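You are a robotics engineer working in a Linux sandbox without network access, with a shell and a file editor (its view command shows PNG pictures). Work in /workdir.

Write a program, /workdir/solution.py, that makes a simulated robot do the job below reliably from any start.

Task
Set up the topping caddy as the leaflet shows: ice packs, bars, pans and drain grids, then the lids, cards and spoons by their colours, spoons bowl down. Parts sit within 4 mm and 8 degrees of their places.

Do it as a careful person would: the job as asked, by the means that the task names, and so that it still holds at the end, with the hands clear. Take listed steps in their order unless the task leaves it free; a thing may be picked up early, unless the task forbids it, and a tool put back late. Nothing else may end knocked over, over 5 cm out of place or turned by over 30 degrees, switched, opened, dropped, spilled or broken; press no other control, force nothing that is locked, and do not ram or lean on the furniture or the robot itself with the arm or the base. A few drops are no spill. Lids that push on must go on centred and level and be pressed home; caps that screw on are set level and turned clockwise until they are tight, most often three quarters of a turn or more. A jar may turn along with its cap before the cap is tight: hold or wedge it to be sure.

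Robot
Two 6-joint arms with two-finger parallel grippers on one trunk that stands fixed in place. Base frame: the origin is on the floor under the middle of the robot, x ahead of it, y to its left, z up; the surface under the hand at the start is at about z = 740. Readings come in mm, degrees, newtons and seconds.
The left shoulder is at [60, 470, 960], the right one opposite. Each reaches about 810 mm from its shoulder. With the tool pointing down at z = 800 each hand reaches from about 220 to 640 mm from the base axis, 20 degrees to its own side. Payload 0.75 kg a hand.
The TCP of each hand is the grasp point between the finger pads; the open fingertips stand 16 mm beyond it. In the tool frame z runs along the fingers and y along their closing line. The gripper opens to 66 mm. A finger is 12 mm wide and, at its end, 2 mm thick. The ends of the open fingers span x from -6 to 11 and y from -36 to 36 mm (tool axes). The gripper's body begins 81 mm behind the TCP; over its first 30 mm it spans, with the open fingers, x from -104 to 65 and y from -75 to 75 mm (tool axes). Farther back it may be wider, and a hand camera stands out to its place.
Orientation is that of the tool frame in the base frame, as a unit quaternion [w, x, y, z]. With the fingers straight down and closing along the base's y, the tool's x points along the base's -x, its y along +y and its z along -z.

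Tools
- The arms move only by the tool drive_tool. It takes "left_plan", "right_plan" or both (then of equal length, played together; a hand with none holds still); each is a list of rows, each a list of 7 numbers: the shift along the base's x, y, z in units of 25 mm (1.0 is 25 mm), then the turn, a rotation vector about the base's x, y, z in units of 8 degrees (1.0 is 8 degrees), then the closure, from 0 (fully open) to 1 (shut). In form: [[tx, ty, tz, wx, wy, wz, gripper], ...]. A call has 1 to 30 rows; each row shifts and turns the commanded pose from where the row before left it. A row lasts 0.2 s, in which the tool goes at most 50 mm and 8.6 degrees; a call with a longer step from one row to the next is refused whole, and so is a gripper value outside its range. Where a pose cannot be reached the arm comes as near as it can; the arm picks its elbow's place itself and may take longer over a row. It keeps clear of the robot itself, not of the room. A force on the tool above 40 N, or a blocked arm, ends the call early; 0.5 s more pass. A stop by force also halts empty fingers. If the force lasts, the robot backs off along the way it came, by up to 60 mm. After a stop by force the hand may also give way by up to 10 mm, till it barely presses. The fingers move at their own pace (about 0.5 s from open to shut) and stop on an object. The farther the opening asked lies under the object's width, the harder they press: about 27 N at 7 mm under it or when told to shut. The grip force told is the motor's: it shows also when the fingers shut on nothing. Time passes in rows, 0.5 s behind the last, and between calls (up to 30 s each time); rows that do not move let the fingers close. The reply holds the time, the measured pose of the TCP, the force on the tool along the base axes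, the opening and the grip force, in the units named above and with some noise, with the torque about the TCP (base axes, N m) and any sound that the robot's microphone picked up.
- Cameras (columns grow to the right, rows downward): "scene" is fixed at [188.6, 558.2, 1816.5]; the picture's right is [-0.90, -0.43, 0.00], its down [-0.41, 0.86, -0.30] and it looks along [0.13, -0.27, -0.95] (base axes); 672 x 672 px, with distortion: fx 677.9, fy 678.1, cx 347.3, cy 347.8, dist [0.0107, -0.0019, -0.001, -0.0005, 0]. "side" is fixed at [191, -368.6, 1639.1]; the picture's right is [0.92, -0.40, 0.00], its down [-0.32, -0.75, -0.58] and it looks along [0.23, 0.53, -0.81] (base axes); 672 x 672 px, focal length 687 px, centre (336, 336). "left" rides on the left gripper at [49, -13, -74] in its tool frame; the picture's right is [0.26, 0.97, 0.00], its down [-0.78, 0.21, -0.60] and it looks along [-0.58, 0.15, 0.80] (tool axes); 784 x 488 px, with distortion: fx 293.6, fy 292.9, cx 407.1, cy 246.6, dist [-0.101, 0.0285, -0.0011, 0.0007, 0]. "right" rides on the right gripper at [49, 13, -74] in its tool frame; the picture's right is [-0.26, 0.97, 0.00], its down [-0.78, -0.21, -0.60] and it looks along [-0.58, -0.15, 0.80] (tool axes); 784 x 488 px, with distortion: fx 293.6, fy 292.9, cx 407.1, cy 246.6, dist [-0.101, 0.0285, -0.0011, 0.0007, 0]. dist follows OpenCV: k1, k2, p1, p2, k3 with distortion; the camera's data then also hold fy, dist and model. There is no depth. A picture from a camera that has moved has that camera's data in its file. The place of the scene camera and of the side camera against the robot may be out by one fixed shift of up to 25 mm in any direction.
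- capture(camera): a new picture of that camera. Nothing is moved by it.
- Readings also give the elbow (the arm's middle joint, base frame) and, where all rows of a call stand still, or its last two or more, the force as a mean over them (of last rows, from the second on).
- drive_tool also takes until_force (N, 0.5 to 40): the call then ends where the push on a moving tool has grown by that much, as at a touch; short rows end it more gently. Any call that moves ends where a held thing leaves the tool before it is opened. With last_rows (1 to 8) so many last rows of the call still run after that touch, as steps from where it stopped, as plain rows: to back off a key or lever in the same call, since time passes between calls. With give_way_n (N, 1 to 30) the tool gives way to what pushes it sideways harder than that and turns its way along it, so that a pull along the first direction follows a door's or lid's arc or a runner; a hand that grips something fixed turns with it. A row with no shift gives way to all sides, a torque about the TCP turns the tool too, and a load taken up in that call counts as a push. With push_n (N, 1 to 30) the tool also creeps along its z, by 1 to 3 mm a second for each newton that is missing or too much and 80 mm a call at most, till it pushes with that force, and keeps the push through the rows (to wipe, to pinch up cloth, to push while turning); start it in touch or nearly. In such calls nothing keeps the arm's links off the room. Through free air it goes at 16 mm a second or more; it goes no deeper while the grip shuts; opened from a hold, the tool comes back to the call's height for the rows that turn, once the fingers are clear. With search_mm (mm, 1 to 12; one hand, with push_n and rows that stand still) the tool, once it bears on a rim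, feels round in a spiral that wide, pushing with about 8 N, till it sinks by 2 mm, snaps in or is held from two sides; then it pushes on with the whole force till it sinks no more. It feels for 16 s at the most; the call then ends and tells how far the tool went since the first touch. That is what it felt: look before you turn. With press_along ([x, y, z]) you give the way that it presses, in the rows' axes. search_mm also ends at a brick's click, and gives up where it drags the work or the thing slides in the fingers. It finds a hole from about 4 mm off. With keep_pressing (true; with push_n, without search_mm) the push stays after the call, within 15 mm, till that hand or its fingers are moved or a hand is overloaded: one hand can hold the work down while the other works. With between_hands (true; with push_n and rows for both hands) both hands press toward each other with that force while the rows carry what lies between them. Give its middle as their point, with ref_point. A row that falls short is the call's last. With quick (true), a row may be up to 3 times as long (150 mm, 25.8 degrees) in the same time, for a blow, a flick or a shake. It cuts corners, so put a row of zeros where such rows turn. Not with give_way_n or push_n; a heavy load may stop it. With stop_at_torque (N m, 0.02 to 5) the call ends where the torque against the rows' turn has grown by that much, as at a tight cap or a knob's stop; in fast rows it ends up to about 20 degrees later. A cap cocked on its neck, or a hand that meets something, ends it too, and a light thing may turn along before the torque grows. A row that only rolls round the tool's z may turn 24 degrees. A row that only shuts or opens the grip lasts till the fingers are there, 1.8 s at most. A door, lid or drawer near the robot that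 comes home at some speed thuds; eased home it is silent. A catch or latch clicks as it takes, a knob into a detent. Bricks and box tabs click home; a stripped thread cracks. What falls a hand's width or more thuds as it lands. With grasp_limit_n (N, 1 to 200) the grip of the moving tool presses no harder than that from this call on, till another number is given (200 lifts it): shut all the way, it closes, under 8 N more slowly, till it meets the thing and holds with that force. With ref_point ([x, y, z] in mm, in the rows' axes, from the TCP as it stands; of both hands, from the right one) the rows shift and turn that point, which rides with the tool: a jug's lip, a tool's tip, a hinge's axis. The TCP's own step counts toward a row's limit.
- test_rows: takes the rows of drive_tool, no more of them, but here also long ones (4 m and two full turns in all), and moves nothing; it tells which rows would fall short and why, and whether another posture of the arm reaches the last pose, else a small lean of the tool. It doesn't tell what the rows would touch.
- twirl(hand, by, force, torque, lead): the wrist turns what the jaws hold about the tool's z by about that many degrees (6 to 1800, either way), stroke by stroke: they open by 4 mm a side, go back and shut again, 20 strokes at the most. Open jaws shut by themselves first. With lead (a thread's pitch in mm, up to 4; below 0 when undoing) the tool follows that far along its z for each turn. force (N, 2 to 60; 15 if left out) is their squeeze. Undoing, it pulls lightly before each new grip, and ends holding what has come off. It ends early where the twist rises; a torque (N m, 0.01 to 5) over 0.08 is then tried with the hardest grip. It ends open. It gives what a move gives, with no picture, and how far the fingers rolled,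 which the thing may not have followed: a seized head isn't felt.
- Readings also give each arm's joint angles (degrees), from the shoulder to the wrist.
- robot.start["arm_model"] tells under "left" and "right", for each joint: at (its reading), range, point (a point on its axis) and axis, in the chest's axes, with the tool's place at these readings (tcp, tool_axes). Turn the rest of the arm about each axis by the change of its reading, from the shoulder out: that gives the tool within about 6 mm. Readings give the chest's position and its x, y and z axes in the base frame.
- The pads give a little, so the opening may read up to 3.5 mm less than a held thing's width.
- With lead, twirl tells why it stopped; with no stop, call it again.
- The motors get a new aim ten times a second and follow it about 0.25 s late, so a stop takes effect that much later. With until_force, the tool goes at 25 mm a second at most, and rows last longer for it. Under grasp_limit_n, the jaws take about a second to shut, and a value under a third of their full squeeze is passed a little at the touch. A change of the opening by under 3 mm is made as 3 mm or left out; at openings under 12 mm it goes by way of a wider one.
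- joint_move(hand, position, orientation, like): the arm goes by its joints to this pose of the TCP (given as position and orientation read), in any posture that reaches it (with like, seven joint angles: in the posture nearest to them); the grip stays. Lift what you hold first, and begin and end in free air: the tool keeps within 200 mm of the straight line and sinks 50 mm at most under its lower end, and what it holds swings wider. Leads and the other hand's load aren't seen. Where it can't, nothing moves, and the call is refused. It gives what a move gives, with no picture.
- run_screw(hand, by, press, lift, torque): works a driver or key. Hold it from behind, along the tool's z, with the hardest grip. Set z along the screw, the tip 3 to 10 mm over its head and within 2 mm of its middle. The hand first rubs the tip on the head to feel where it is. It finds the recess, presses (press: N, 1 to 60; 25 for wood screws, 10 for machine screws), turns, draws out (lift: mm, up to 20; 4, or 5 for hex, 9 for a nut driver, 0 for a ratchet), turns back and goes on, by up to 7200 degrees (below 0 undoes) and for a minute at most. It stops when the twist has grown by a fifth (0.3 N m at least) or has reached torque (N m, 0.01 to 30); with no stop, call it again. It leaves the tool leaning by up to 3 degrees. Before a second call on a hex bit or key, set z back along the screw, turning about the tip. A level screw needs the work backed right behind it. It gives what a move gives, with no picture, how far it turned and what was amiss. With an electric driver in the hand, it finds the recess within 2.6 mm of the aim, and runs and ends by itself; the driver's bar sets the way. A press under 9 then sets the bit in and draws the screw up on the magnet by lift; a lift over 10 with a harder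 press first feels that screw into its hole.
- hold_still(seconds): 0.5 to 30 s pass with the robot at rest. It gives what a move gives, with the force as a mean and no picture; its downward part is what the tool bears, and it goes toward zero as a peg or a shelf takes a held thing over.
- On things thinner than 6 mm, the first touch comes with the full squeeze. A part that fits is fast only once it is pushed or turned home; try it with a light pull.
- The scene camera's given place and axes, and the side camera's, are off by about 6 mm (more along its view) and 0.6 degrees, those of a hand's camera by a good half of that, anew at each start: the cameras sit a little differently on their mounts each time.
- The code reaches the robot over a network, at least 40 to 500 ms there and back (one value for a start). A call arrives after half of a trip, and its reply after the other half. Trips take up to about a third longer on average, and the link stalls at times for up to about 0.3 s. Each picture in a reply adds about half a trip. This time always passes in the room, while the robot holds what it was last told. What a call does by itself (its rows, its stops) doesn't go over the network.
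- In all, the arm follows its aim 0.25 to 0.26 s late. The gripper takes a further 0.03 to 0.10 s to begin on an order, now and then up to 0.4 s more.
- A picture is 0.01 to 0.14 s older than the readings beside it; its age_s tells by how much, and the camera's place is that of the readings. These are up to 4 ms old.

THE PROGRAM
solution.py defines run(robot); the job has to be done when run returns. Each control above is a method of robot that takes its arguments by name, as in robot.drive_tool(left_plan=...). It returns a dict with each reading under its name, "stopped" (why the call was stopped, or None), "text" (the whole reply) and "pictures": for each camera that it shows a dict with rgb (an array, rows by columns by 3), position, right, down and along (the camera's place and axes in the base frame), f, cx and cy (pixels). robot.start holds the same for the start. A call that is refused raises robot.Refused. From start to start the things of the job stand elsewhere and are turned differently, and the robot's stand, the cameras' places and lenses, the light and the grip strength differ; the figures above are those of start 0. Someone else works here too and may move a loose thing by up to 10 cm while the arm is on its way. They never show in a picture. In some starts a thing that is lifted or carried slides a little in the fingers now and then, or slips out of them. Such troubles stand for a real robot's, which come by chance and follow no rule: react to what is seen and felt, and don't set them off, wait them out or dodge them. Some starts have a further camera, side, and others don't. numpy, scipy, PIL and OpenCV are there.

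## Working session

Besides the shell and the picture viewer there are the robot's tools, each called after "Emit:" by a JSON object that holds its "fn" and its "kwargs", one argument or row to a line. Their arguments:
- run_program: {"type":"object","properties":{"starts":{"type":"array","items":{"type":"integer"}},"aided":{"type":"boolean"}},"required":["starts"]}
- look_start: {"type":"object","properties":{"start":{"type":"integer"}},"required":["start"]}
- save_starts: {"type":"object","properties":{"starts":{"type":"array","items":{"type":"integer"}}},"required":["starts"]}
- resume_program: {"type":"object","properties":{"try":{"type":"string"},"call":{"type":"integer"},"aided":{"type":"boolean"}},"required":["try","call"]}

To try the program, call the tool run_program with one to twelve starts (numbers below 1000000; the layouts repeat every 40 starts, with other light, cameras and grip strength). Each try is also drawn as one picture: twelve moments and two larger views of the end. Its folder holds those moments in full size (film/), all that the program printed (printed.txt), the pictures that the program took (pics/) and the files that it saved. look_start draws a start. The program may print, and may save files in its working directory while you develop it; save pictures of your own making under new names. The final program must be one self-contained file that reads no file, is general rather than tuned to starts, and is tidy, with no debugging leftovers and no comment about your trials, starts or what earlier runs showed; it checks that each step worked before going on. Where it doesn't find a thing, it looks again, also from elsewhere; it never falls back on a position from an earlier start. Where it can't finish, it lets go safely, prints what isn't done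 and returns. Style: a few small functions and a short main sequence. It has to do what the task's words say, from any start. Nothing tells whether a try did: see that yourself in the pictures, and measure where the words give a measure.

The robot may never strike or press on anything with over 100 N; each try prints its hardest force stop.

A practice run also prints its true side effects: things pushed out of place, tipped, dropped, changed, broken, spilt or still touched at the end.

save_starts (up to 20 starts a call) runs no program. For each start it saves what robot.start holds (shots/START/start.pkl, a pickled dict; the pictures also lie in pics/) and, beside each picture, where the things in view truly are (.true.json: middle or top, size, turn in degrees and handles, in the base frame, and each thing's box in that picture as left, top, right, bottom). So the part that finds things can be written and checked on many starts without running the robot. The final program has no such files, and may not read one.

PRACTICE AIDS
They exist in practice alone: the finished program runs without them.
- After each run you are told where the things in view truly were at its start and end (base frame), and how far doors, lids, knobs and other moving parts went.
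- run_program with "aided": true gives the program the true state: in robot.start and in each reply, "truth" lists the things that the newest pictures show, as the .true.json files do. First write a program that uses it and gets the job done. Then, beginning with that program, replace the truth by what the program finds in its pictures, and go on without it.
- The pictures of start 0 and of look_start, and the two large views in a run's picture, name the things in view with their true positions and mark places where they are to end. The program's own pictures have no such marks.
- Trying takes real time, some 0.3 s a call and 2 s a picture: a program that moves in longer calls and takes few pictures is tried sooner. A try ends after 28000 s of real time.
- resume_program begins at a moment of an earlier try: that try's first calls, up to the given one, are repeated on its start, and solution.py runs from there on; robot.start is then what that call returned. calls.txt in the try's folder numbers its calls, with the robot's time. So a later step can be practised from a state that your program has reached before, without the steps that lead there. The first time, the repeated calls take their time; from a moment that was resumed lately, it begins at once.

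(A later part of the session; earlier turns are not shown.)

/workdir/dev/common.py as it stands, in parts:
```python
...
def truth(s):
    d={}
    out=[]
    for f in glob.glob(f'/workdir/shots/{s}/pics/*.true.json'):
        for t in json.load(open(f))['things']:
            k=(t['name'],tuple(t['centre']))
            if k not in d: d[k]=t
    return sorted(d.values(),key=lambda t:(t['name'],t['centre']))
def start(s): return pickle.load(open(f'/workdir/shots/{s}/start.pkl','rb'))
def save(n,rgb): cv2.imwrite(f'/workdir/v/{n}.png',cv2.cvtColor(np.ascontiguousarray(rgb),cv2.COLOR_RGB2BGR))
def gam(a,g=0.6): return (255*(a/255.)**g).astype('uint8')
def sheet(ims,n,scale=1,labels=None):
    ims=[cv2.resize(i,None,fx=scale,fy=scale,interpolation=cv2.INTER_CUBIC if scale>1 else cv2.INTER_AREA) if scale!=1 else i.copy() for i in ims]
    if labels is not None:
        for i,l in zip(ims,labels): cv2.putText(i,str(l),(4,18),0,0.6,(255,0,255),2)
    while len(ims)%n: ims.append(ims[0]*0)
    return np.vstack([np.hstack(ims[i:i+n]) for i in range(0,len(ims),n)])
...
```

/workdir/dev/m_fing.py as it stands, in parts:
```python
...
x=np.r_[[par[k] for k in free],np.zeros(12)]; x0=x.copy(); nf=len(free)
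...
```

```bash
cd /workdir; cat dev/common.py dev/meas.py dev/kin.py dev/exp_head.py
```

```text
import json,pickle,glob,numpy as np,cv2
def truth(s):
    d={}
    out=[]
    for f in glob.glob(f'/workdir/shots/{s}/pics/*.true.json'):
        for t in json.load(open(f))['things']:
            k=(t['name'],tuple(t['centre']))
            if k not in d: d[k]=t
    return sorted(d.values(),key=lambda t:(t['name'],t['centre']))
def start(s): return pickle.load(open(f'/workdir/shots/{s}/start.pkl','rb'))
def save(n,rgb): cv2.imwrite(f'/workdir/v/{n}.png',cv2.cvtColor(np.ascontiguousarray(rgb),cv2.COLOR_RGB2BGR))
def gam(a,g=0.6): return (255*(a/255.)**g).astype('uint8')
def sheet(ims,n,scale=1,labels=None):
    ims=[cv2.resize(i,None,fx=scale,fy=scale,interpolation=cv2.INTER_CUBIC if scale>1 else cv2.INTER_AREA) if scale!=1 else i.copy() for i in ims]
    if labels is not None:
        for i,l in zip(ims,labels): cv2.putText(i,str(l),(4,18),0,0.6,(255,0,255),2)
    while len(ims)%n: ims.append(ims[0]*0)
    return np.vstack([np.hstack(ims[i:i+n]) for i in range(0,len(ims),n)])
from scipy.spatial.transform import Rotation as Rot
def pose(p=(0,0,0),yaw=0,R=None):
    T=np.eye(4); T[:3,3]=p; T[:3,:3]=Rot.from_euler('z',yaw,degrees=True).as_matrix() if R is None else R; return T
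def camT(pic):
    R=np.array([pic['right'],pic['down'],pic['along']],float).T; u,_,v=np.linalg.svd(R)
    return pose(pic['position'],R=u@v)
def proj(pic,Pc):
    z=np.maximum(Pc[...,2],1e-3); x=Pc[...,0]/z; y=Pc[...,1]/z
    k1,k2,p1,p2,k3=pic.get('dist',[0]*5); r=np.minimum(x*x+y*y,4.)
    g=1+r*(k1+r*(k2+r*k3))
    return np.stack([pic['f']*(x*g+2*p1*x*y+p2*(r+2*x*x))+pic['cx'],pic.get('fy',pic['f'])*(y*g+p1*(r+2*y*y)+2*p2*x*y)+pic['cy']],-1)
def app(T,P): return P@T[:3,:3].T+T[:3,3]
inv=np.linalg.inv
def rectify(pic,Tco,z,xr,yr,res=3,axis='z'):
    xs=np.arange(xr[0],xr[1],1/res); ys=np.arange(yr[1],yr[0],-1/res)
    X,Y=np.meshgrid(xs,ys); Z=X*0+z
    P={'z':[X,Y,Z],'y':[X,Z,Y],'x':[Z,X,Y]}[axis]
    uv=proj(pic,app(Tco,np.stack(P,-1))).astype('float32')
    im=cv2.remap(pic['rgb'],uv[...,0],uv[...,1],cv2.INTER_CUBIC)
    return im
def grid(im,xr,yr,res,step=20):
    im=im.copy()
    for x in range(int(np.ceil(xr[0]/step)*step),int(xr[1]),step):
        c=int(round((x-xr[0])*res)); im[::6,c]=(255,0,0); cv2.putText(im,str(x),(c+1,10),0,0.33,(255,0,0),1)
    for y in range(int(np.ceil(yr[0]/step+1e-6)*step),int(yr[1]),step):
        c=int(round((yr[1]-y)*res)); im[c,::6]=(255,0,0); cv2.putText(im,str(y),(1,c-1),0,0.33,(255,0,0),1)
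    return im
def plot(series,name,w=1400,h=150,labels=None):
    rows=[]
    cols=[(220,0,0),(0,140,0),(0,0,220),(200,140,0),(0,160,160),(160,0,160)]
    for k,S in enumerate(series):
        S=np.atleast_2d(np.array(S,float)); im=np.full((h,w,3),255,'uint8'); lo,hi=np.nanmin(S),np.nanmax(S); hi+=1e-9
        Y=lambda v:(h-6-(v-lo)/(hi-lo)*(h-12))
        if lo<0<hi: im[int(Y(0))]=200
        for s,c in zip(S,cols):
            pts=np.c_[np.linspace(60,w-5,len(s)),Y(s)].astype(np.int32); cv2.polylines(im,[pts],False,c,1,cv2.LINE_AA)
            for p in pts: cv2.circle(im,tuple(p),1,c,-1)
        cv2.putText(im,'%.2f'%hi,(0,12),0,.4,(0,0,0)); cv2.putText(im,'%.2f'%lo,(0,h-4),0,.4,(0,0,0)); im[-1]=0
        if labels: cv2.putText(im,labels[k],(0,h//2),0,.5,(0,0,0))
        rows.append(im)
    save(name,np.vstack(rows))
"""dev tool: parametric multi-view edge fit"""
from common import *
from scipy.optimize import least_squares
from scipy.ndimage import map_coordinates
def se3(v):
    T=np.eye(4); T[:3,:3]=Rot.from_rotvec(v[3:]).as_matrix(); T[:3,3]=v[:3]; return T
def inside(P,B): return ((P[:,None]>B[None,:,0])&(P[:,None]<B[None,:,1])).all(2).any(1)
def box_samples(B,step=4):
    """returns (box idx, fractional coords, axis)"""
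    out=[]
    for b,(lo,hi) in enumerate(B):
        for a in range(3):
            u,v=[k for k in range(3) if k!=a]
            n=max(int((hi[a]-lo[a])/step),1)
            if hi[a]-lo[a]<5: continue
            for su in (0,1):
                for sv in (0,1):
                    F=np.zeros((n,3)); F[:,a]=(np.arange(n)+.5)/n; F[:,u]=su; F[:,v]=sv
                    P=lo+F*(hi-lo); cnt=0
                    for du in (-.2,.2):
                        for dv in (-.2,.2):
                            d=np.zeros(3); d[u]=du; d[v]=dv; cnt=cnt+inside(P+d,B)
                    for f in F[(cnt==1)|(cnt==3)]: out.append((b,*f,a))
    return np.array(out)
def box_points(B,S):
    b=S[:,0].astype(int); return B[b,0]+S[:,1:4]*(B[b,1]-B[b,0]),np.eye(3)[S[:,4].astype(int)]
def hidden(P,eye,B,shr=.3):
    d=(eye-P)[:,None]; d=np.where(abs(d)<1e-9,1e-9,d)
    a=(B[None,:,0]+shr-P[:,None])/d; b=(B[None,:,1]-shr-P[:,None])/d
    t0=np.minimum(a,b).max(2); t1=np.maximum(a,b).min(2)
    return ((t0<t1)&(t1>1e-3)&(t0<1)).any(1)
def logim(pic,s=0.7):
    if ('L',s) not in pic: pic['L',s]=cv2.GaussianBlur(np.log(pic['rgb'].astype('float32')+20),(0,0),s)
    return pic['L',s]
def fmask(pic,hand):
    m=np.ones(pic['rgb'].shape[:2],'uint8')
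    l=[np.array([[0,160],[100,172],[318,158],[320,195],[175,470],[150,488],[0,488]]),np.array([[498,202],[630,298],[784,318],[784,488],[530,488],[484,228]])]
    if hand=='right': l=[np.array([[784,150],[700,165],[503,147],[503,182],[660,470],[690,488],[784,488]]),np.array([[315,198],[190,285],[0,325],[0,488],[282,488],[330,220]])]
    if hand in('left','right'): cv2.fillPoly(m,l,0)
    return m
def search(pic,uv,n,R,s=0.7,thr=0.012,sig=None):
    L=logim(pic,s); t=np.stack([-n[:,1],n[:,0]],1); k=np.arange(-R-1,R+1.01,.5)
    prof=0
    for o in (-2,-1,0,1,2):
        Q=(uv[:,None]+k[None,:,None]*n[:,None]+o*t[:,None]).astype('float32')
        prof=prof+cv2.remap(L,Q[...,0],Q[...,1],cv2.INTER_CUBIC,borderMode=cv2.BORDER_REPLICATE)/5
    g=np.sqrt(((prof[:,2:]-prof[:,:-2])**2).mean(2)); k=k[1:-1]
    pk=(g[:,1:-1]>=g[:,2:])&(g[:,1:-1]>g[:,:-2])&(g[:,1:-1]>thr)
    sc=pk*np.sqrt(g[:,1:-1])*np.exp(-.5*(k[1:-1]/(sig or R/1.5))**2)
    j=sc.argmax(1); i=np.arange(len(j)); a,b,c=g[i,j],g[i,j+1],g[i,j+2]
    return k[j+1]+.25*(a-c)/np.minimum(a-2*b+c,-1e-9),(sc[i,j]>0)*b
def normals(pic,T,P,D):
    uv=proj(pic,app(T,P)); d=proj(pic,app(T,P+D))-uv; l=np.linalg.norm(d,axis=1,keepdims=True)+1e-9; d/=l
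    return uv,np.stack([-d[:,1],d[:,0]],1),l[:,0]
def usable(pic,uv,mask):
    h,w=mask.shape; ok=(uv[:,0]>4)&(uv[:,0]<w-5)&(uv[:,1]>4)&(uv[:,1]<h-5)
    return ok&(mask[np.clip(uv[:,1],0,h-1).astype(int),np.clip(uv[:,0],0,w-1).astype(int)]>0)
def bundle(views,Ts,model,par,free,Rs,prior=None,posefree=True):
    """model(par)->(P,D,B) with fixed sample topology; model.vis(par,T) optional"""
    par=dict(par)
    for R in Rs:
        P,D,B=model(par); obs=[]
        for v,T in zip(views,Ts):
            pic=v['pic']; uv,n,l=normals(pic,T,P,D); eye=inv(T)[:3,3]
            ok=usable(pic,uv,fmask(pic,v['hand']))&~hidden(P,eye,B)&(l>.25)&(app(T,P)[:,2]>20)
            if hasattr(model,'vis'): ok&=model.vis(par,T,P,D)
            i=np.where(ok)[0]; d,g=search(pic,uv[i],n[i],R,0.7 if R<6 else 1.2); k=g>0
            obs.append((i[k],uv[i][k]+d[k,None]*n[i][k],n[i][k],np.sqrt(g[k]/(g[k]+.03))))
        def res(x):
            p=dict(par); p.update(zip(free,x[:len(free)])); P=model(p)[0]; r=[]
            for j,(v,T,(i,q,n,w)) in enumerate(zip(views,Ts,obs)):
                dx=x[len(free)+6*j:][:6]*posefree
                r.append(w*((proj(v['pic'],app(T@se3(dx*[1,1,1,.01,.01,.01]),P[i]))-q)*n).sum(1))
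            r.append((x[:len(free)]-[par[k] for k in free])*.2); r.append(x[len(free):]*.05)
            return np.concatenate(r)
        x=np.r_[[par[k] for k in free],np.zeros(6*len(views))]
        for it in range(4):
            r=res(x); J=np.stack([(res(x+np.eye(len(x))[k]*1e-3)-r)/1e-3 for k in range(len(x))],1) if it%2==0 else J
            w=1/np.sqrt(1+(r/(R/5))**2); x=x-np.linalg.lstsq(J*w[:,None],r*w,rcond=None)[0]
        par.update(zip(free,x[:len(free)]))
        Ts=[T@se3(x[len(free)+6*j:][:6]*[1,1,1,.01,.01,.01]*posefree) for j,T in enumerate(Ts)]
        print('R',R,'med',np.median(abs(r)).round(3),len(r))
    return Ts,par
def overlay(v,T,P,D,B,sc=2,g=0.6,vis=None):
    pic=v['pic']; im=cv2.resize(gam(pic['rgb'],g),None,fx=sc,fy=sc,interpolation=cv2.INTER_CUBIC)
    uv=proj(pic,app(T,P)); ok=usable(pic,uv,fmask(pic,v['hand']))&~hidden(P,inv(T)[:3,3],B)
    if vis is not None: ok&=vis
    for q in uv[ok]: cv2.circle(im,tuple(np.round((q+.5)*sc-.5).astype(int)),1,(255,0,255),-1)
    return im
def coarse(v,T,P,D,B,R=40):
    pic=v['pic']; L=logim(pic,1.5).mean(2); gx=cv2.Sobel(L,-1,1,0)/8; gy=cv2.Sobel(L,-1,0,1)/8
    best=(-1,)
    for a in (-4,-2,0,2,4):
      for dz in (-8,0,8):
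        T1=T@se3(np.array([0,0,dz,0,0,np.radians(a)]))
        uv,n,l=normals(pic,T1,P,D); ok=usable(pic,uv,fmask(pic,v['hand']))&~hidden(P,inv(T)[:3,3],B)
        uv,n=uv[ok][::3],n[ok][::3]; s=np.stack(np.meshgrid(np.arange(-R,R+1,2),np.arange(-R,R+1,2)),-1).reshape(-1,2)
        Q=np.round(uv[None]+s[:,None]).astype(int); X=np.clip(Q[...,0],0,L.shape[1]-1); Y=np.clip(Q[...,1],0,L.shape[0]-1)
        g=abs(gx[Y,X]*n[:,0]+gy[Y,X]*n[:,1]); m=np.hypot(gx[Y,X],gy[Y,X]); sc=((g/(m+1e-6))**4*m/(m+.015)).mean(1); j=sc.argmax()
        if sc[j]>best[0]:
            c=app(T1,P[ok]).mean(0); best=(sc[j],pose(np.r_[s[j]*c[2]/pic['f'],0])@T1)
    return best[1]
from meas import *
J=[0,1,3,4,5,6]
class Kin:
    def __init__(s,m,chest=(0,0,960)):
        s.q0=np.radians(m['at'])[J]; s.p=np.array(m['point'])[J]+chest; s.a=np.array(m['axis'])[J]; s.a/=np.linalg.norm(s.a,axis=1)[:,None]
        u,_,v=np.linalg.svd(np.array(m['tool_axes']).T); s.T0=pose(np.array(m['tcp'])+chest,R=u@v)
    def fk(s,q,full=False):
        T=np.eye(4); P=[];A=[]
        for i in range(6):
            P.append(app(T,s.p[i])); A.append(T[:3,:3]@s.a[i])
            R=Rot.from_rotvec(s.a[i]*(q[i]-s.q0[i])).as_matrix(); T=T@pose(s.p[i]-R@s.p[i],R=R)
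        T=T@s.T0
        return (T,np.array(P),np.array(A)) if full else T
def toolT(r,h):
    q=r[h+'_orientation']; return pose(r[h+'_position'],R=Rot.from_quat([*q[1:],q[0]]).as_matrix())
def lg(T): return np.r_[T[:3,3],np.degrees(Rot.from_matrix(T[:3,:3]).as_rotvec())]
def ik_num(K,T,q):
    q=q.copy()
    for _ in range(12):
        F,P,A=K.fk(q,True); e=np.r_[T[:3,3]-F[:3,3],200*Rot.from_matrix(T[:3,:3]@F[:3,:3].T).as_rotvec()]
        Jm=np.vstack([np.cross(A,F[:3,3]-P).T,200*A.T]); q+=np.linalg.solve(Jm.T@Jm+1e-3*np.eye(6),Jm.T@e)
    return q
np.set_printoptions(suppress=True,linewidth=200,precision=2)
import numpy as np, pickle, time
from scipy.spatial.transform import Rotation as Rot
def R_of(q): return Rot.from_quat([q[1],q[2],q[3],q[0]])
DOWN=Rot.from_matrix(np.diag([-1.,1,-1]))
def ori(yaw,lean=0,spin=0): return Rot.from_euler('z',yaw,degrees=True)*Rot.from_euler('y',-lean,degrees=True)*Rot.from_euler('z',spin,degrees=True)*DOWN
class Ex:
    def __init__(s,robot):
        s.r=robot; st=robot.start
        s.cmd={h:[np.array(st[h+'_position']),R_of(st[h+'_orientation'])] for h in ('left','right')}
        s.log=[]; s.views=[]; s.g={'left':0,'right':0}
    def rows(s,h,p,R,g=None,step=25,still=2):
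        if g is not None: s.g[h]=g
        d=np.array(p,float)-s.cmd[h][0]; w=np.degrees((R*s.cmd[h][1].inv()).as_rotvec())
        n=min(int(max(np.linalg.norm(d)/step,np.linalg.norm(w)/7))+1,30-still)
        return [list(map(float,x)) for x in [[*(d/n/25),*(w/n/8),s.g[h]]]*n+[[0,0,0,0,0,0,s.g[h]]]*still]
    def go(s,h,p,R,g=None,step=25,still=2,tag='',**kw):
        r=s.r.drive_tool(**{h+'_plan':s.rows(h,p,R,g,step,still)},**kw)
        s.cmd[h]=[np.array(p,float),R]
        s.log.append(dict(hand=h,tag=tag,p=np.array(p,float),R=R.as_matrix(),read={k:v for k,v in r.items() if k not in('pictures',)}))
        s.last=r; return r
    def snap(s,cam,tag=''):
        c=s.r.capture(camera=cam)
        s.views.append(dict(hand=cam,tag=tag,read={k:v for k,v in s.last.items() if k not in('pictures','text')},pic=c['pictures'][cam]))
    def done(s): pickle.dump((s.log,s.views,{k:v for k,v in s.r.start.items() if k!='pictures'}),open('exp.pkl','wb'))
```

View /workdir/start0/pics/000_scene.png

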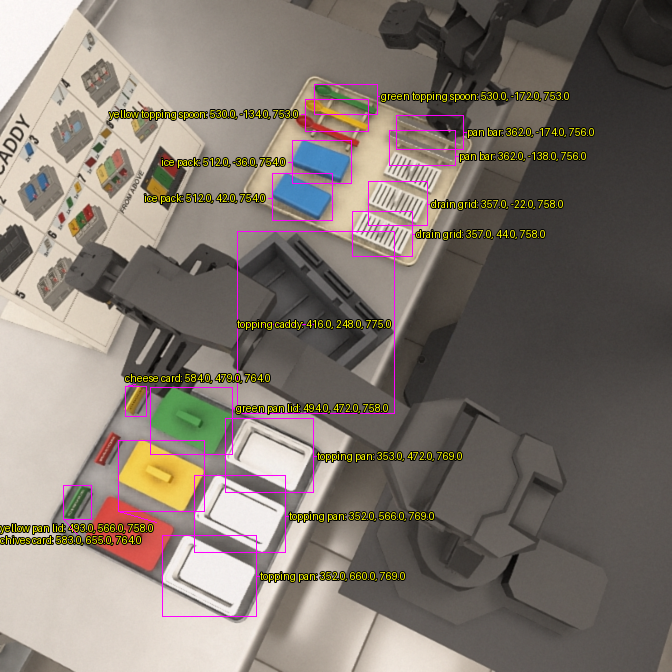

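```bash
cd /workdir; ls v | head -100; ls shots/0 shots/0/pics; python -c "
import sys; sys.path.insert(0,'dev')
from common import *
for t in truth(0): print(t)
s=start(0); print(s.keys()); print(s['arm_model'])
"
```

```text
a.png
b.png
shots/0:
pics
start.pkl

shots/0/pics:
000_left.json
000_left.png
000_left.true.json
000_right.json
000_right.png
000_right.true.json
000_scene.json
000_scene.png
000_scene.true.json
000_side.json
000_side.png
000_side.true.json
{'name': 'cheese card', 'centre': [584.0, 479.0, 764.0], 'size': [50.0, 3.0, 40.0], 'yaw': -90.0, 'tilt': 0, 'foot_top_z': [744.0, 784.0], 'box': [342, 182, 355, 216]}
{'name': 'chives card', 'centre': [583.0, 655.0, 764.0], 'size': [50.0, 3.0, 40.0], 'yaw': -90.0, 'tilt': 0, 'foot_top_z': [744.0, 784.0], 'box': [305, 125, 317, 157]}
{'name': 'drain grid', 'centre': [357.0, -22.0, 758.0], 'size': [49.0, 92.0, 29.0], 'yaw': -90.0, 'tilt': 0, 'foot_top_z': [744.0, 773.0], 'box': [308, 460, 384, 518]}
{'name': 'drain grid', 'centre': [357.0, 44.0, 758.0], 'size': [49.0, 92.0, 29.0], 'yaw': -90.0, 'tilt': 0, 'foot_top_z': [744.0, 773.0], 'box': [291, 421, 364, 475]}
{'name': 'green pan lid', 'centre': [494.0, 472.0, 758.0], 'size': [70.0, 115.0, 29.0], 'yaw': -90.0, 'tilt': 0, 'foot_top_z': [744.0, 773.0], 'box': [268, 199, 340, 234]}
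{'name': 'green topping spoon', 'centre': [530.0, -172.0, 753.0], 'size': [24.0, 9.0, 125.0], 'yaw': 90.0, 'tilt': 90, 'foot_top_z': [749.0, 758.0], 'box': [471, 513, 557, 559]}
{'name': 'ice pack', 'centre': [512.0, -36.0, 754.0], 'size': [50.0, 95.0, 20.0], 'yaw': -87.0, 'tilt': 0, 'foot_top_z': [744.0, 764.0], 'box': [414, 425, 489, 483]}
{'name': 'ice pack', 'centre': [512.0, 42.0, 754.0], 'size': [50.0, 95.0, 20.0], 'yaw': -93.0, 'tilt': 0, 'foot_top_z': [744.0, 764.0], 'box': [390, 384, 462, 435]}
{'name': 'pan bar', 'centre': [362.0, -174.0, 756.0], 'size': [12.0, 125.0, 12.0], 'yaw': -90.0, 'tilt': 0, 'foot_top_z': [750.0, 762.0], 'box': [352, 565, 447, 616]}
{'name': 'pan bar', 'centre': [362.0, -138.0, 756.0], 'size': [12.0, 125.0, 12.0], 'yaw': -90.0, 'tilt': 0, 'foot_top_z': [750.0, 762.0], 'box': [340, 539, 433, 589]}
{'name': 'topping caddy', 'centre': [416.0, 248.0, 775.0], 'size': [244.0, 202.0, 70.0], 'yaw': -22.0, 'tilt': 0, 'foot_top_z': [740.0, 810.0], 'box': [233, 259, 393, 383]}
{'name': 'topping pan', 'centre': [352.0, 566.0, 769.0], 'size': [70.0, 115.0, 50.0], 'yaw': -90.0, 'tilt': 0, 'foot_top_z': [744.0, 794.0], 'box': [173, 171, 246, 223]}
{'name': 'topping pan', 'centre': [352.0, 660.0, 769.0], 'size': [70.0, 115.0, 50.0], 'yaw': -90.0, 'tilt': 0, 'foot_top_z': [744.0, 794.0], 'box': [159, 140, 229, 189]}
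{'name': 'topping pan', 'centre': [353.0, 472.0, 769.0], 'size': [70.0, 115.0, 50.0], 'yaw': -90.0, 'tilt': 0, 'foot_top_z': [744.0, 794.0], 'box': [188, 204, 259, 264]}
{'name': 'yellow pan lid', 'centre': [493.0, 566.0, 758.0], 'size': [70.0, 115.0, 29.0], 'yaw': -90.0, 'tilt': 0, 'foot_top_z': [744.0, 773.0], 'box': [250, 167, 319, 207]}
{'name': 'yellow topping spoon', 'centre': [530.0, -134.0, 753.0], 'size': [24.0, 9.0, 125.0], 'yaw': 90.0, 'tilt': 90, 'foot_top_z': [749.0, 758.0], 'box': [456, 488, 541, 533]}
dict_keys(['stopped', 'text', 'time_s', 'left_position', 'left_orientation', 'left_contact_force', 'left_ft_torque', 'left_finger_gap', 'left_finger_force', 'left_joint angles', 'left_elbow', 'right_position', 'right_orientation', 'right_contact_force', 'right_ft_torque', 'right_finger_gap', 'right_finger_force', 'right_joint angles', 'right_elbow', 'chest position', 'chest axes', 'pictures', 'arm_model'])
{'left': {'at': [7.2, 1.56, 0.0, 81.01, 0.23, 98.27, 7.16], 'range': [[-175.0, 175.0], [-104.0, 70.0], [0.0, 0.0], [2.0, 178.0], [-175.0, 175.0], [-105.0, 126.0], [-175.0, 175.0]], 'point': [[60.0, 470.0, -48.0], [60.0, 470.0, 0.0], [60.0, 470.0, 0.0], [127.2, 461.5, 298.3], [323.9, 436.7, 324.1], [422.3, 424.2, 337.1], [420.7, 424.0, 232.3]], 'axis': [[0.0, 0.0, -1.0], [0.1253, 0.9921, 0.0], [0.0, 0.0, 0.0], [0.1253, 0.9921, 0.0], [-0.9838, 0.1242, -0.1293], [0.1258, 0.992, -0.004], [0.0152, 0.0021, 0.9999]], 'slides': [False, False, False, False, False, False, False], 'tcp': [419.4, 423.8, 137.3], 'tool_axes': [[-0.9999, 0.0005, 0.0144], [0.0005, 1.0, -0.0021], [-0.0144, -0.0021, -0.9999]]}, 'right': {'at': [63.52, 35.81, 0.0, 39.97, 0.08, 105.25, 63.2], 'range': [[-175.0, 175.0], [-104.0, 70.0], [0.0, 0.0], [2.0, 178.0], [-175.0, 175.0], [-105.0, 126.0],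 [-175.0, 175.0]], 'point': [[60.0, -470.0, -48.1], [60.0, -470.0, 0.0], [60.0, -470.0, 0.0], [159.8, -269.6, 208.4], [246.3, -96.1, 257.5], [289.5, -9.3, 282.1], [288.5, -11.0, 177.4]], 'axis': [[0.0, 0.0, 1.0], [-0.8951, 0.4459, 0.0], [0.0, 0.0, 0.0], [-0.8951, 0.4459, 0.0], [0.4323, 0.8677, 0.2455], [-0.8952, 0.4456, 0.0014], [-0.0093, -0.0155, -0.9998]], 'slides': [False, False, False, False, False, False, False], 'tcp': [287.7, -12.4, 82.4], 'tool_axes': [[-1.0, -0.005, 0.0086], [-0.0052, 0.9999, -0.0155], [-0.0085, -0.0155, -0.9998]]}}
```

```bash
cd /workdir/dev; cat > t.py <<'E'
from common import *
V=pickle.load(open('../runs/004_start0/views.pkl','rb'))
save('a',sheet([gam(V[i]['pic']['rgb'],.8) for i in (3,16,21,26,29,33,37,41)],2,1,[3,16,21,26,29,33,37,41]))
import numpy as np
A=[]
for s in range(40):
    st=start(s); A.append([*st['chest position'],*st['left_position'],*st['right_position'],st['left_joint angles'][6],st['right_joint angles'][6],*st['arm_model']['left']['point'][1]])
A=np.array(A); np.set_printoptions(suppress=True,linewidth=200); print(A.min(0)); print(A.max(0))
print({k:v for k,v in V[0]['pic'].items() if k!='rgb'})
E
python t.py
```

```text
[  -0.4   -0.2  959.7  262.3  118.6  969.7  269.8 -155.5  968.     7.2   43.7   60.   470.     0. ]
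[   0.2    0.2  960.2  444.9  423.8 1101.   386.    -0.  1068.7   59.7   63.2   60.   470.     0. ]
{'position': array([ 354.1,  261.2, 1015.4]), 'right': array([0.1313, 0.9891, 0.0672]), 'down': array([ 0.9144, -0.1469,  0.377 ]), 'along': array([ 0.3828,  0.0119, -0.9238]), 'f': 293.6, 'cx': 407.1, 'cy': 246.6, 'fy': 292.9, 'dist': array([-0.101 ,  0.0285, -0.0011,  0.0007,  0.    ]), 'model': 'radial', 'age_s': 0.032}
```

View /workdir/v/a.png

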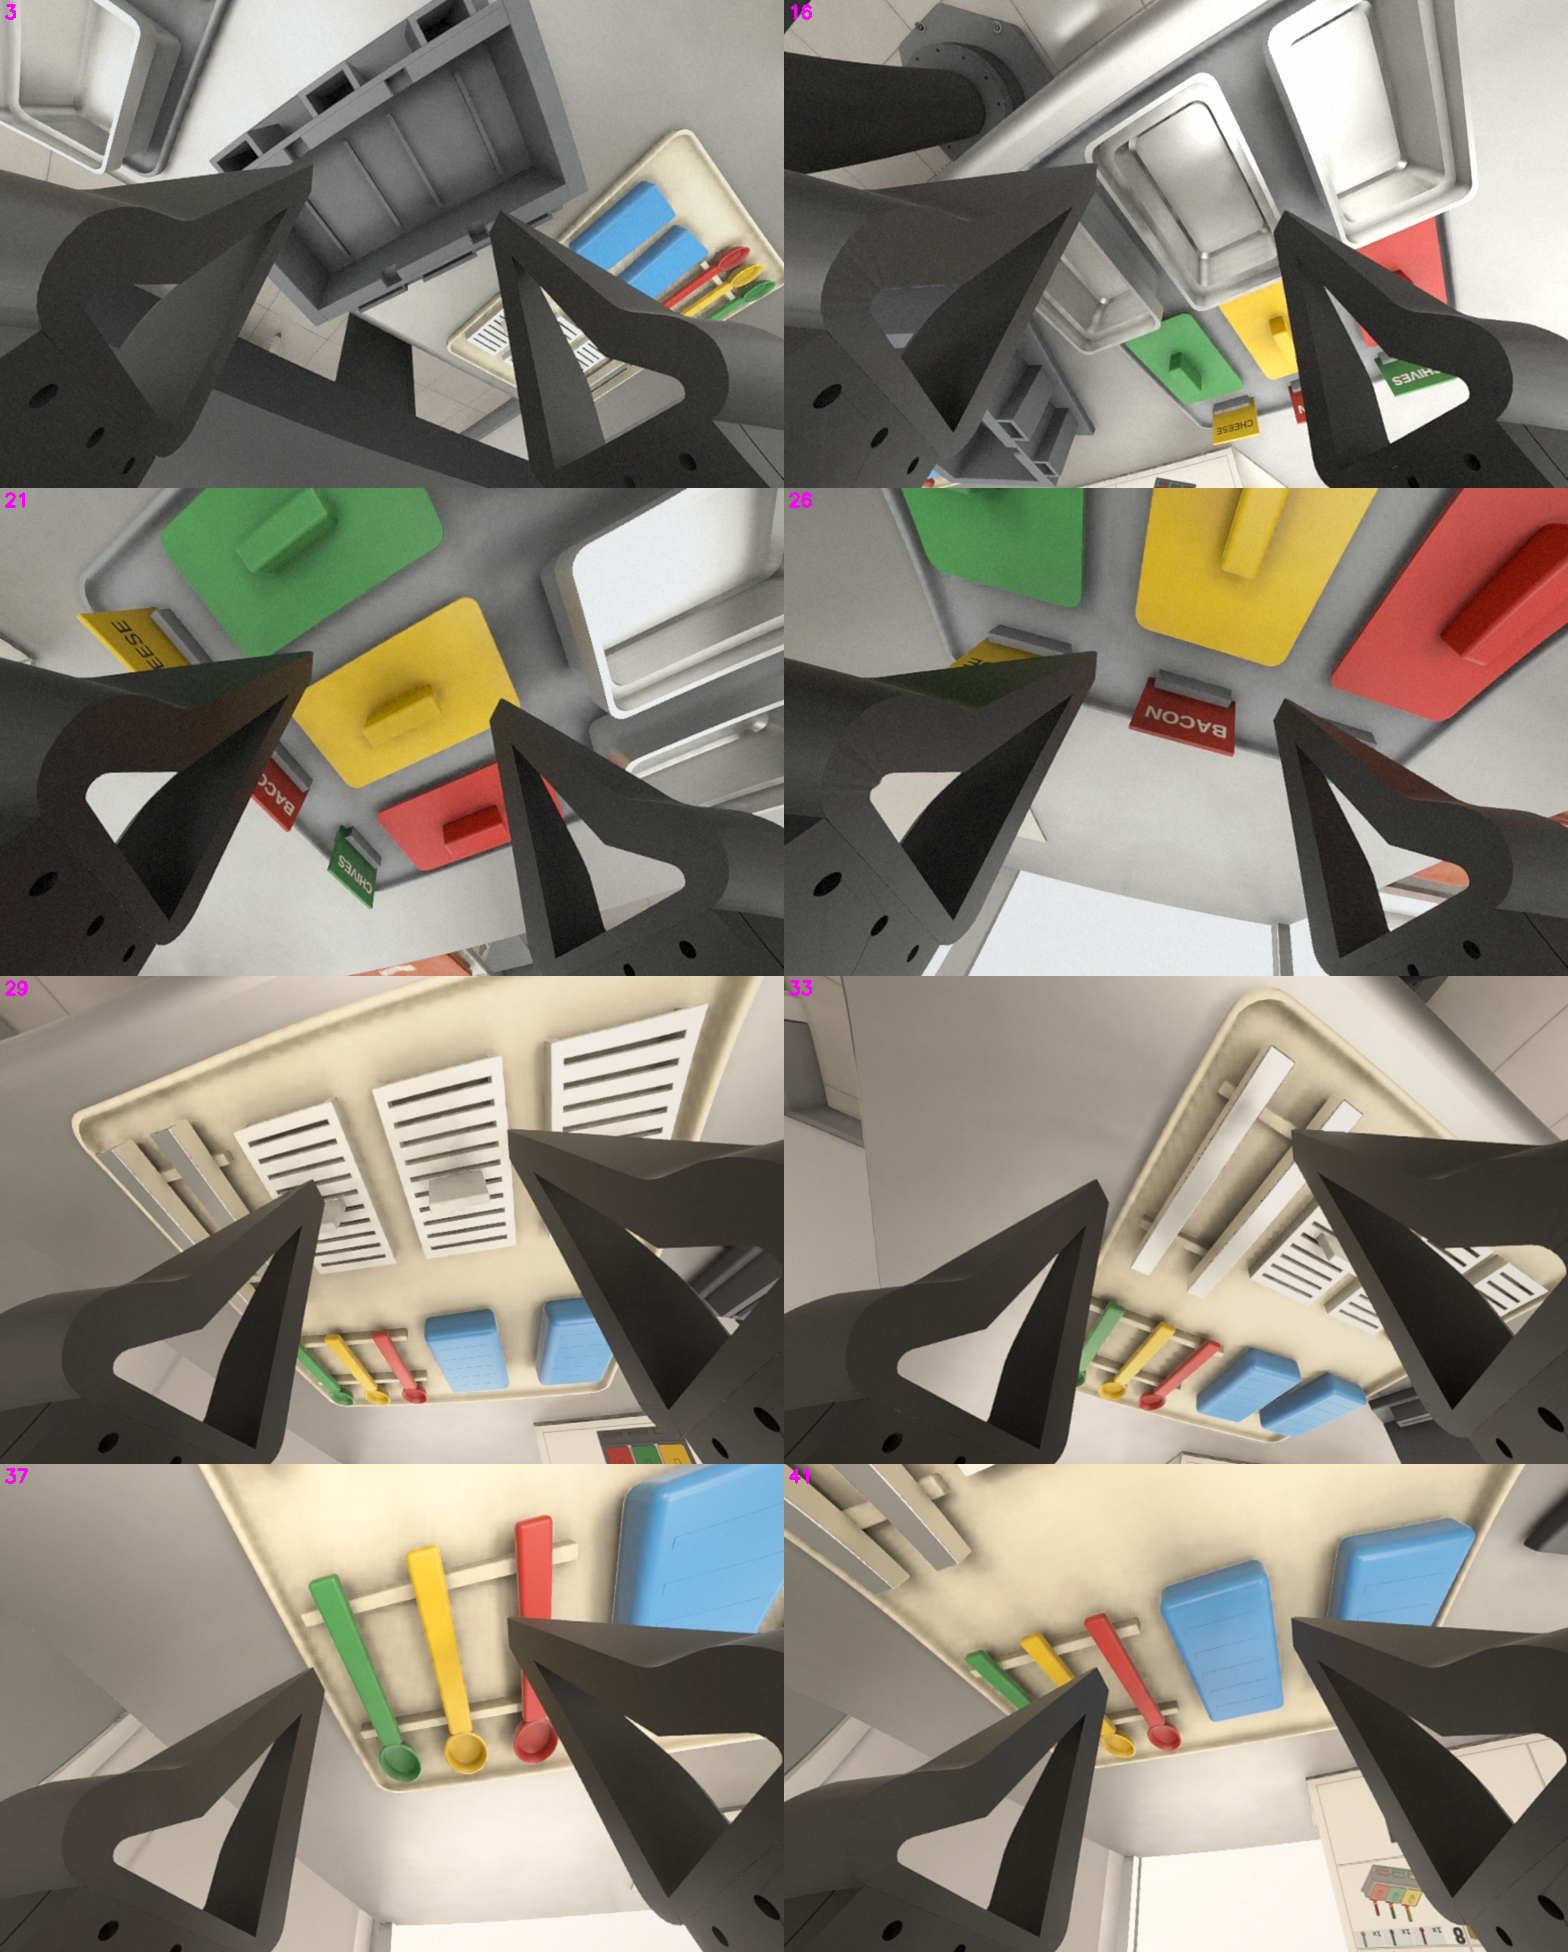

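```bash
cd /workdir/dev; cat m_fing.py | head -40; python -c "
import pickle,numpy as np
np.set_printoptions(suppress=True,precision=2,linewidth=200)
for f in ('parts.pkl','fing.pkl','cad3.pkl'):
    d=pickle.load(open(f,'rb'))
    def show(x,ind=0):
        if isinstance(x,dict): return {k:show(v) for k,v in x.items()}
        if isinstance(x,(list,tuple)): return [show(v) for v in x if not (isinstance(v,np.ndarray) and v.shape==(4,4))]
        if isinstance(x,(float,np.floating)): return round(float(x),2)
        return x
    print(f,str(show(d))[:1500])
from common import *
print(set(tuple(t['foot_top_z']) for s in range(40) for t in truth(s) if 'caddy' in t['name']))
"; cat m_spoon.py
```

```text
from kin import *
import meas
V=pickle.load(open('../runs/004_start0/views.pkl','rb'))[42:]
# vertices of the +y finger, y from the inner face at the tip
par=dict(ax=7.5,ay=0,bx=-2.5,by=0,cx=18.5,cy=7,dx=-28,dy=8.5,ex=7.3,ey=2,fx=19.2,fy=26.6,gx=1,gy=2.5,hx=-19,hy=9,ix=11,iy=7.5,zt=16,gz=-4)
def lines(p):
    A=[p['ax'],p['ay'],p['zt']];B=[p['bx'],p['by'],p['zt']];C=[p['cx'],p['cy'],-42];D=[p['dx'],p['dy'],-52]
    E=[p['ex'],p['ey'],p['zt']];F=[p['fx'],p['fy'],-42];G=[p['gx'],p['gy'],p['gz']];H=[p['hx'],p['hy'],-56];I=[p['ix'],p['iy'],-45]
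    return [(A,B,8),(B,D,40),(E,F,30),(A,C,25),(G,H,25),(G,I,20)]
def pts(p,gap):
    P=[];D=[];K=[]
    for s in (1,-1):
        for k,(a,b,n) in enumerate(lines(p)):
            a=np.array(a,float);b=np.array(b,float); t=((np.arange(n)+.7)/(n+.4))[:,None]
            P.append((a+t*(b-a)+[0,gap/2,0])*[1,s,1]); D.append(np.tile((b-a)/np.linalg.norm(b-a)*[1,s,1],(n,1))); K+=[(s,k)]*n
    return np.vstack(P),np.vstack(D),np.array(K)
M={h:inv(camT(v['pic']))@toolT(v['read'],h) for h,v in (('left',V[0]),('right',V[1]))}
free=[k for k in par if k not in('ay','zt','ax','gz','by')]
x=np.r_[[par[k] for k in free],np.zeros(12)]; x0=x.copy(); nf=len(free)
def TT(x,h): return M[h]@se3(x[nf+(6 if h=='right' else 0):][:6]*[1,1,1,.01745,.01745,.01745])
def PP(x): p=dict(par); p.update(zip(free,x)); return p
use=V[:6]
for it,R in enumerate((10,10,8,8,6,8,6,4,3,2,2)):
    obs=[]
    for v in use:
        h=v['hand']; g=v['read'][h+'_finger_gap']; P,D,K=pts(PP(x),g); T=TT(x,h); uv,n,l=normals(v['pic'],T,P,D)
        ok=usable(v['pic'],uv,np.ones((488,784)))
        if it<5: ok&=K[:,1]<3
        i=np.where(ok)[0]; d,w=search(v['pic'],uv[i],n[i],R,1.0,0.03 if it<5 else 0.01,R*2); k=w>0; obs.append((i[k],uv[i][k]+d[k,None]*n[i][k],n[i][k],np.sqrt(w[k]/(w[k]+.05))))
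    def res(x):
        r=[w*((proj(v['pic'],app(TT(x,v['hand']),pts(PP(x),v['read'][v['hand']+'_finger_gap'])[0][i]))-q)*n).sum(1) for v,(i,q,n,w) in zip(use,obs)]
        return np.r_[np.concatenate(r),(x-x0)[:nf]*.1,x[nf:]*np.tile([.2,.2,.2,2,2,2],2)]
    s=least_squares(res,x,loss='cauchy',f_scale=R/4); x=s.x
print(np.median(abs(s.fun)),{k:round(float(v),2) for k,v in PP(x).items()},x[nf:])
ims=[]
for v in (V[0],V[3],V[4],V[9]):
    h=v['hand']; P,D,K=pts(PP(x),v['read'][h+'_finger_gap']); im=gam(v['pic']['rgb'],.5)
    for q in proj(v['pic'],app(TT(x,h),P)): cv2.circle(im,tuple(np.round(q).astype(int)),1,(255,0,255),-1)
    ims.append(im[120:])
save('a',sheet(ims,2)); pickle.dump({h:TT(x,h) for h in M},open('fing.pkl','wb'))
parts.pkl {'lid': [[20, 21, 22, 23, 24, 27], []], 'pan': [[15, 16, 17, 18, 19], []], 'grid': [[28, 29, 30, 31], []]}
fing.pkl {'left': array([[ 0.26,  0.97, -0.  , -0.59],
       [-0.77,  0.21, -0.6 , -4.8 ],
       [-0.58,  0.15,  0.8 , 90.31],
       [ 0.  ,  0.  ,  0.  ,  1.  ]]), 'right': array([[-0.26,  0.97, -0.  ,  1.2 ],
       [-0.77, -0.21, -0.6 , -6.94],
       [-0.58, -0.16,  0.8 , 86.83],
       [ 0.  ,  0.  ,  0.  ,  1.  ]])}
cad3.pkl [[], {'X': 122, 'Y': 67.8, 'x': 108.32, 'y': 53.64, 'H': 70, 'fl': 12.58, 'nx': 38.01, 'nw': 6.61, 'ny': 63.69, 'nz': 58.24, 'r1': 20.82, 'r2': 79.62, 'rw': 1.86, 'ry': 43.46, 'rz': 12.49, 'sx': 76.27, 'sw': 17.44, 'si': 13.42, 'sy': 84.58, 'sj': 80.69, 'sz': 70.12, 'by0': -108.12, 'by1': 93.89, 'bz': 11.03, 'cy': -96.25, 'ci': 2.5, 'co': 7.47, 'cz': 26.21, 'cw': 28.96, 'cj': 26.24, 'sx0': 76.18}]
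{(740.0, 810.0)}
from m_pan import *
Kr=Kin(st['arm_model']['right']); Mr=inv(toolT(V[28]['read'],'right'))@camT(V[28]['pic'])
# right-arm calibration from the grid + ice outlines is crude here: use per-view poses from three spoons
par=dict(hw=6,t0=1,t1=7,z0=-33,bw=12,bl=15,br=9,dy1=38,dy2=38)
def spoon(p):
    B=np.array([[[-p['hw'],-4.5+9-p['t1'],p['z0']],[p['hw'],-4.5+9-p['t0'],62.5]]]); P,D=box_points(B,S)
    t=np.linspace(0,2*np.pi,30,endpoint=False); c=-62.5+p['bl']
    E=np.c_[p['bw']*np.cos(t),t*0+4.5-p['br'],c+p['bl']*np.sin(t)]; F=np.c_[-p['bw']*np.sin(t),t*0,p['bl']*np.cos(t)]; F/=np.linalg.norm(F,axis=1)[:,None]
    return np.vstack([P,E]),np.vstack([D,F]),B
S=box_samples(np.array([[[-6,0,-33],[6,6,62.5]]],float),3)
O=pose([530,-134,753.5],R=Rot.from_euler('zx',[90,-90],degrees=True).inv().inv().as_matrix()); O[:3,:3]=[[0,0,-1],[1,0,0],[0,-1,0]]
W=[V[36],V[37],V[38],V[39],V6[9],V6[11],V6[12]]
for v in W:
    if 'orig' not in v['pic']:
        a=v['pic']['rgb'].astype(float); v['pic']['orig']=v['pic']['rgb']; y=np.clip(((np.minimum(a[...,0],a[...,1])-a[...,2])/(a.max(2)+10)-.3)*500,0,255); v['pic']['rgb']=np.dstack([y]*3).astype('uint8')//2+100
Ts=[coarse(v,guess(v,O),*spoon(par)) for v in W]
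for v in W: v['pic']['rgb']=v['pic']['orig']; [v['pic'].pop(k) for k in list(v['pic']) if isinstance(k,tuple)]
ims=[]
for i in (3,5,6): ims.append(grid(rectify(W[i]['pic'],Ts[i]@pose(R=np.array([[0,1,0],[0,0,-1],[-1,0,0]],float)),3,(-75,100),(-65,65),3),(-75,100),(-65,65),3,10))
p=start(0)['pictures']; a=grid(rectify(p['side'],inv(camT(p['side']))@pose([0,0,0],-90),751,(-120,240),(270,630),2.2),(-120,240),(270,630),2.2)
b=grid(gam(rectify(p['scene'],inv(camT(p['scene']))@pose([0,0,0],-90),751,(-750,-390),(270,630),2.2),.8),(-750,-390),(270,630),2.2)
top=np.hstack(ims); bot=np.hstack([a,b]); save('a',np.vstack([top,bot[:,:top.shape[1]]]))
```

```bash
cd /workdir/dev; python m_fing.py 2>&1 | tail -2; cat > t.py <<'E'
from common import *
V=pickle.load(open('../runs/004_start0/views.pkl','rb'))
V6=pickle.load(open('../runs/006_start0/exp.pkl','rb'))[1]
print([(i,v['hand'],v['tag']) for i,v in enumerate(V6)])
save('b',sheet([gam(V6[i]['pic']['rgb'],.8) for i in (9,10,11,12)],2,1,[9,10,11,12]))
E
python t.py
```

```text
0.17563268174420532 {'ax': 7.5, 'ay': 0.0, 'bx': -2.34, 'by': 0.0, 'cx': 18.66, 'cy': 6.18, 'dx': -25.81, 'dy': 6.43, 'ex': 7.25, 'ey': 2.17, 'fx': 19.22, 'fy': 26.56, 'gx': 1.85, 'gy': 1.59, 'hx': -18.18, 'hy': 7.18, 'ix': 9.78, 'iy': 6.25, 'zt': 16.0, 'gz': -4.0} [-0.2  -0.5   0.74 -0.04 -0.1   0.14  2.88  2.94 -0.72  0.06  0.14 -0.38]
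[(0, 'left', 'leaf'), (1, 'left', 'leaf'), (2, 'left', 'low'), (3, 'left', 'low'), (4, 'left', 'low'), (5, 'left', 'top'), (6, 'left', 'top'), (7, 'left', 'top'), (8, 'left', 'top'), (9, 'right', 'low'), (10, 'right', 'low'), (11, 'right', 'low'), (12, 'right', 'low'), (13, 'right', 'low'), (14, 'right', 'low')]
```

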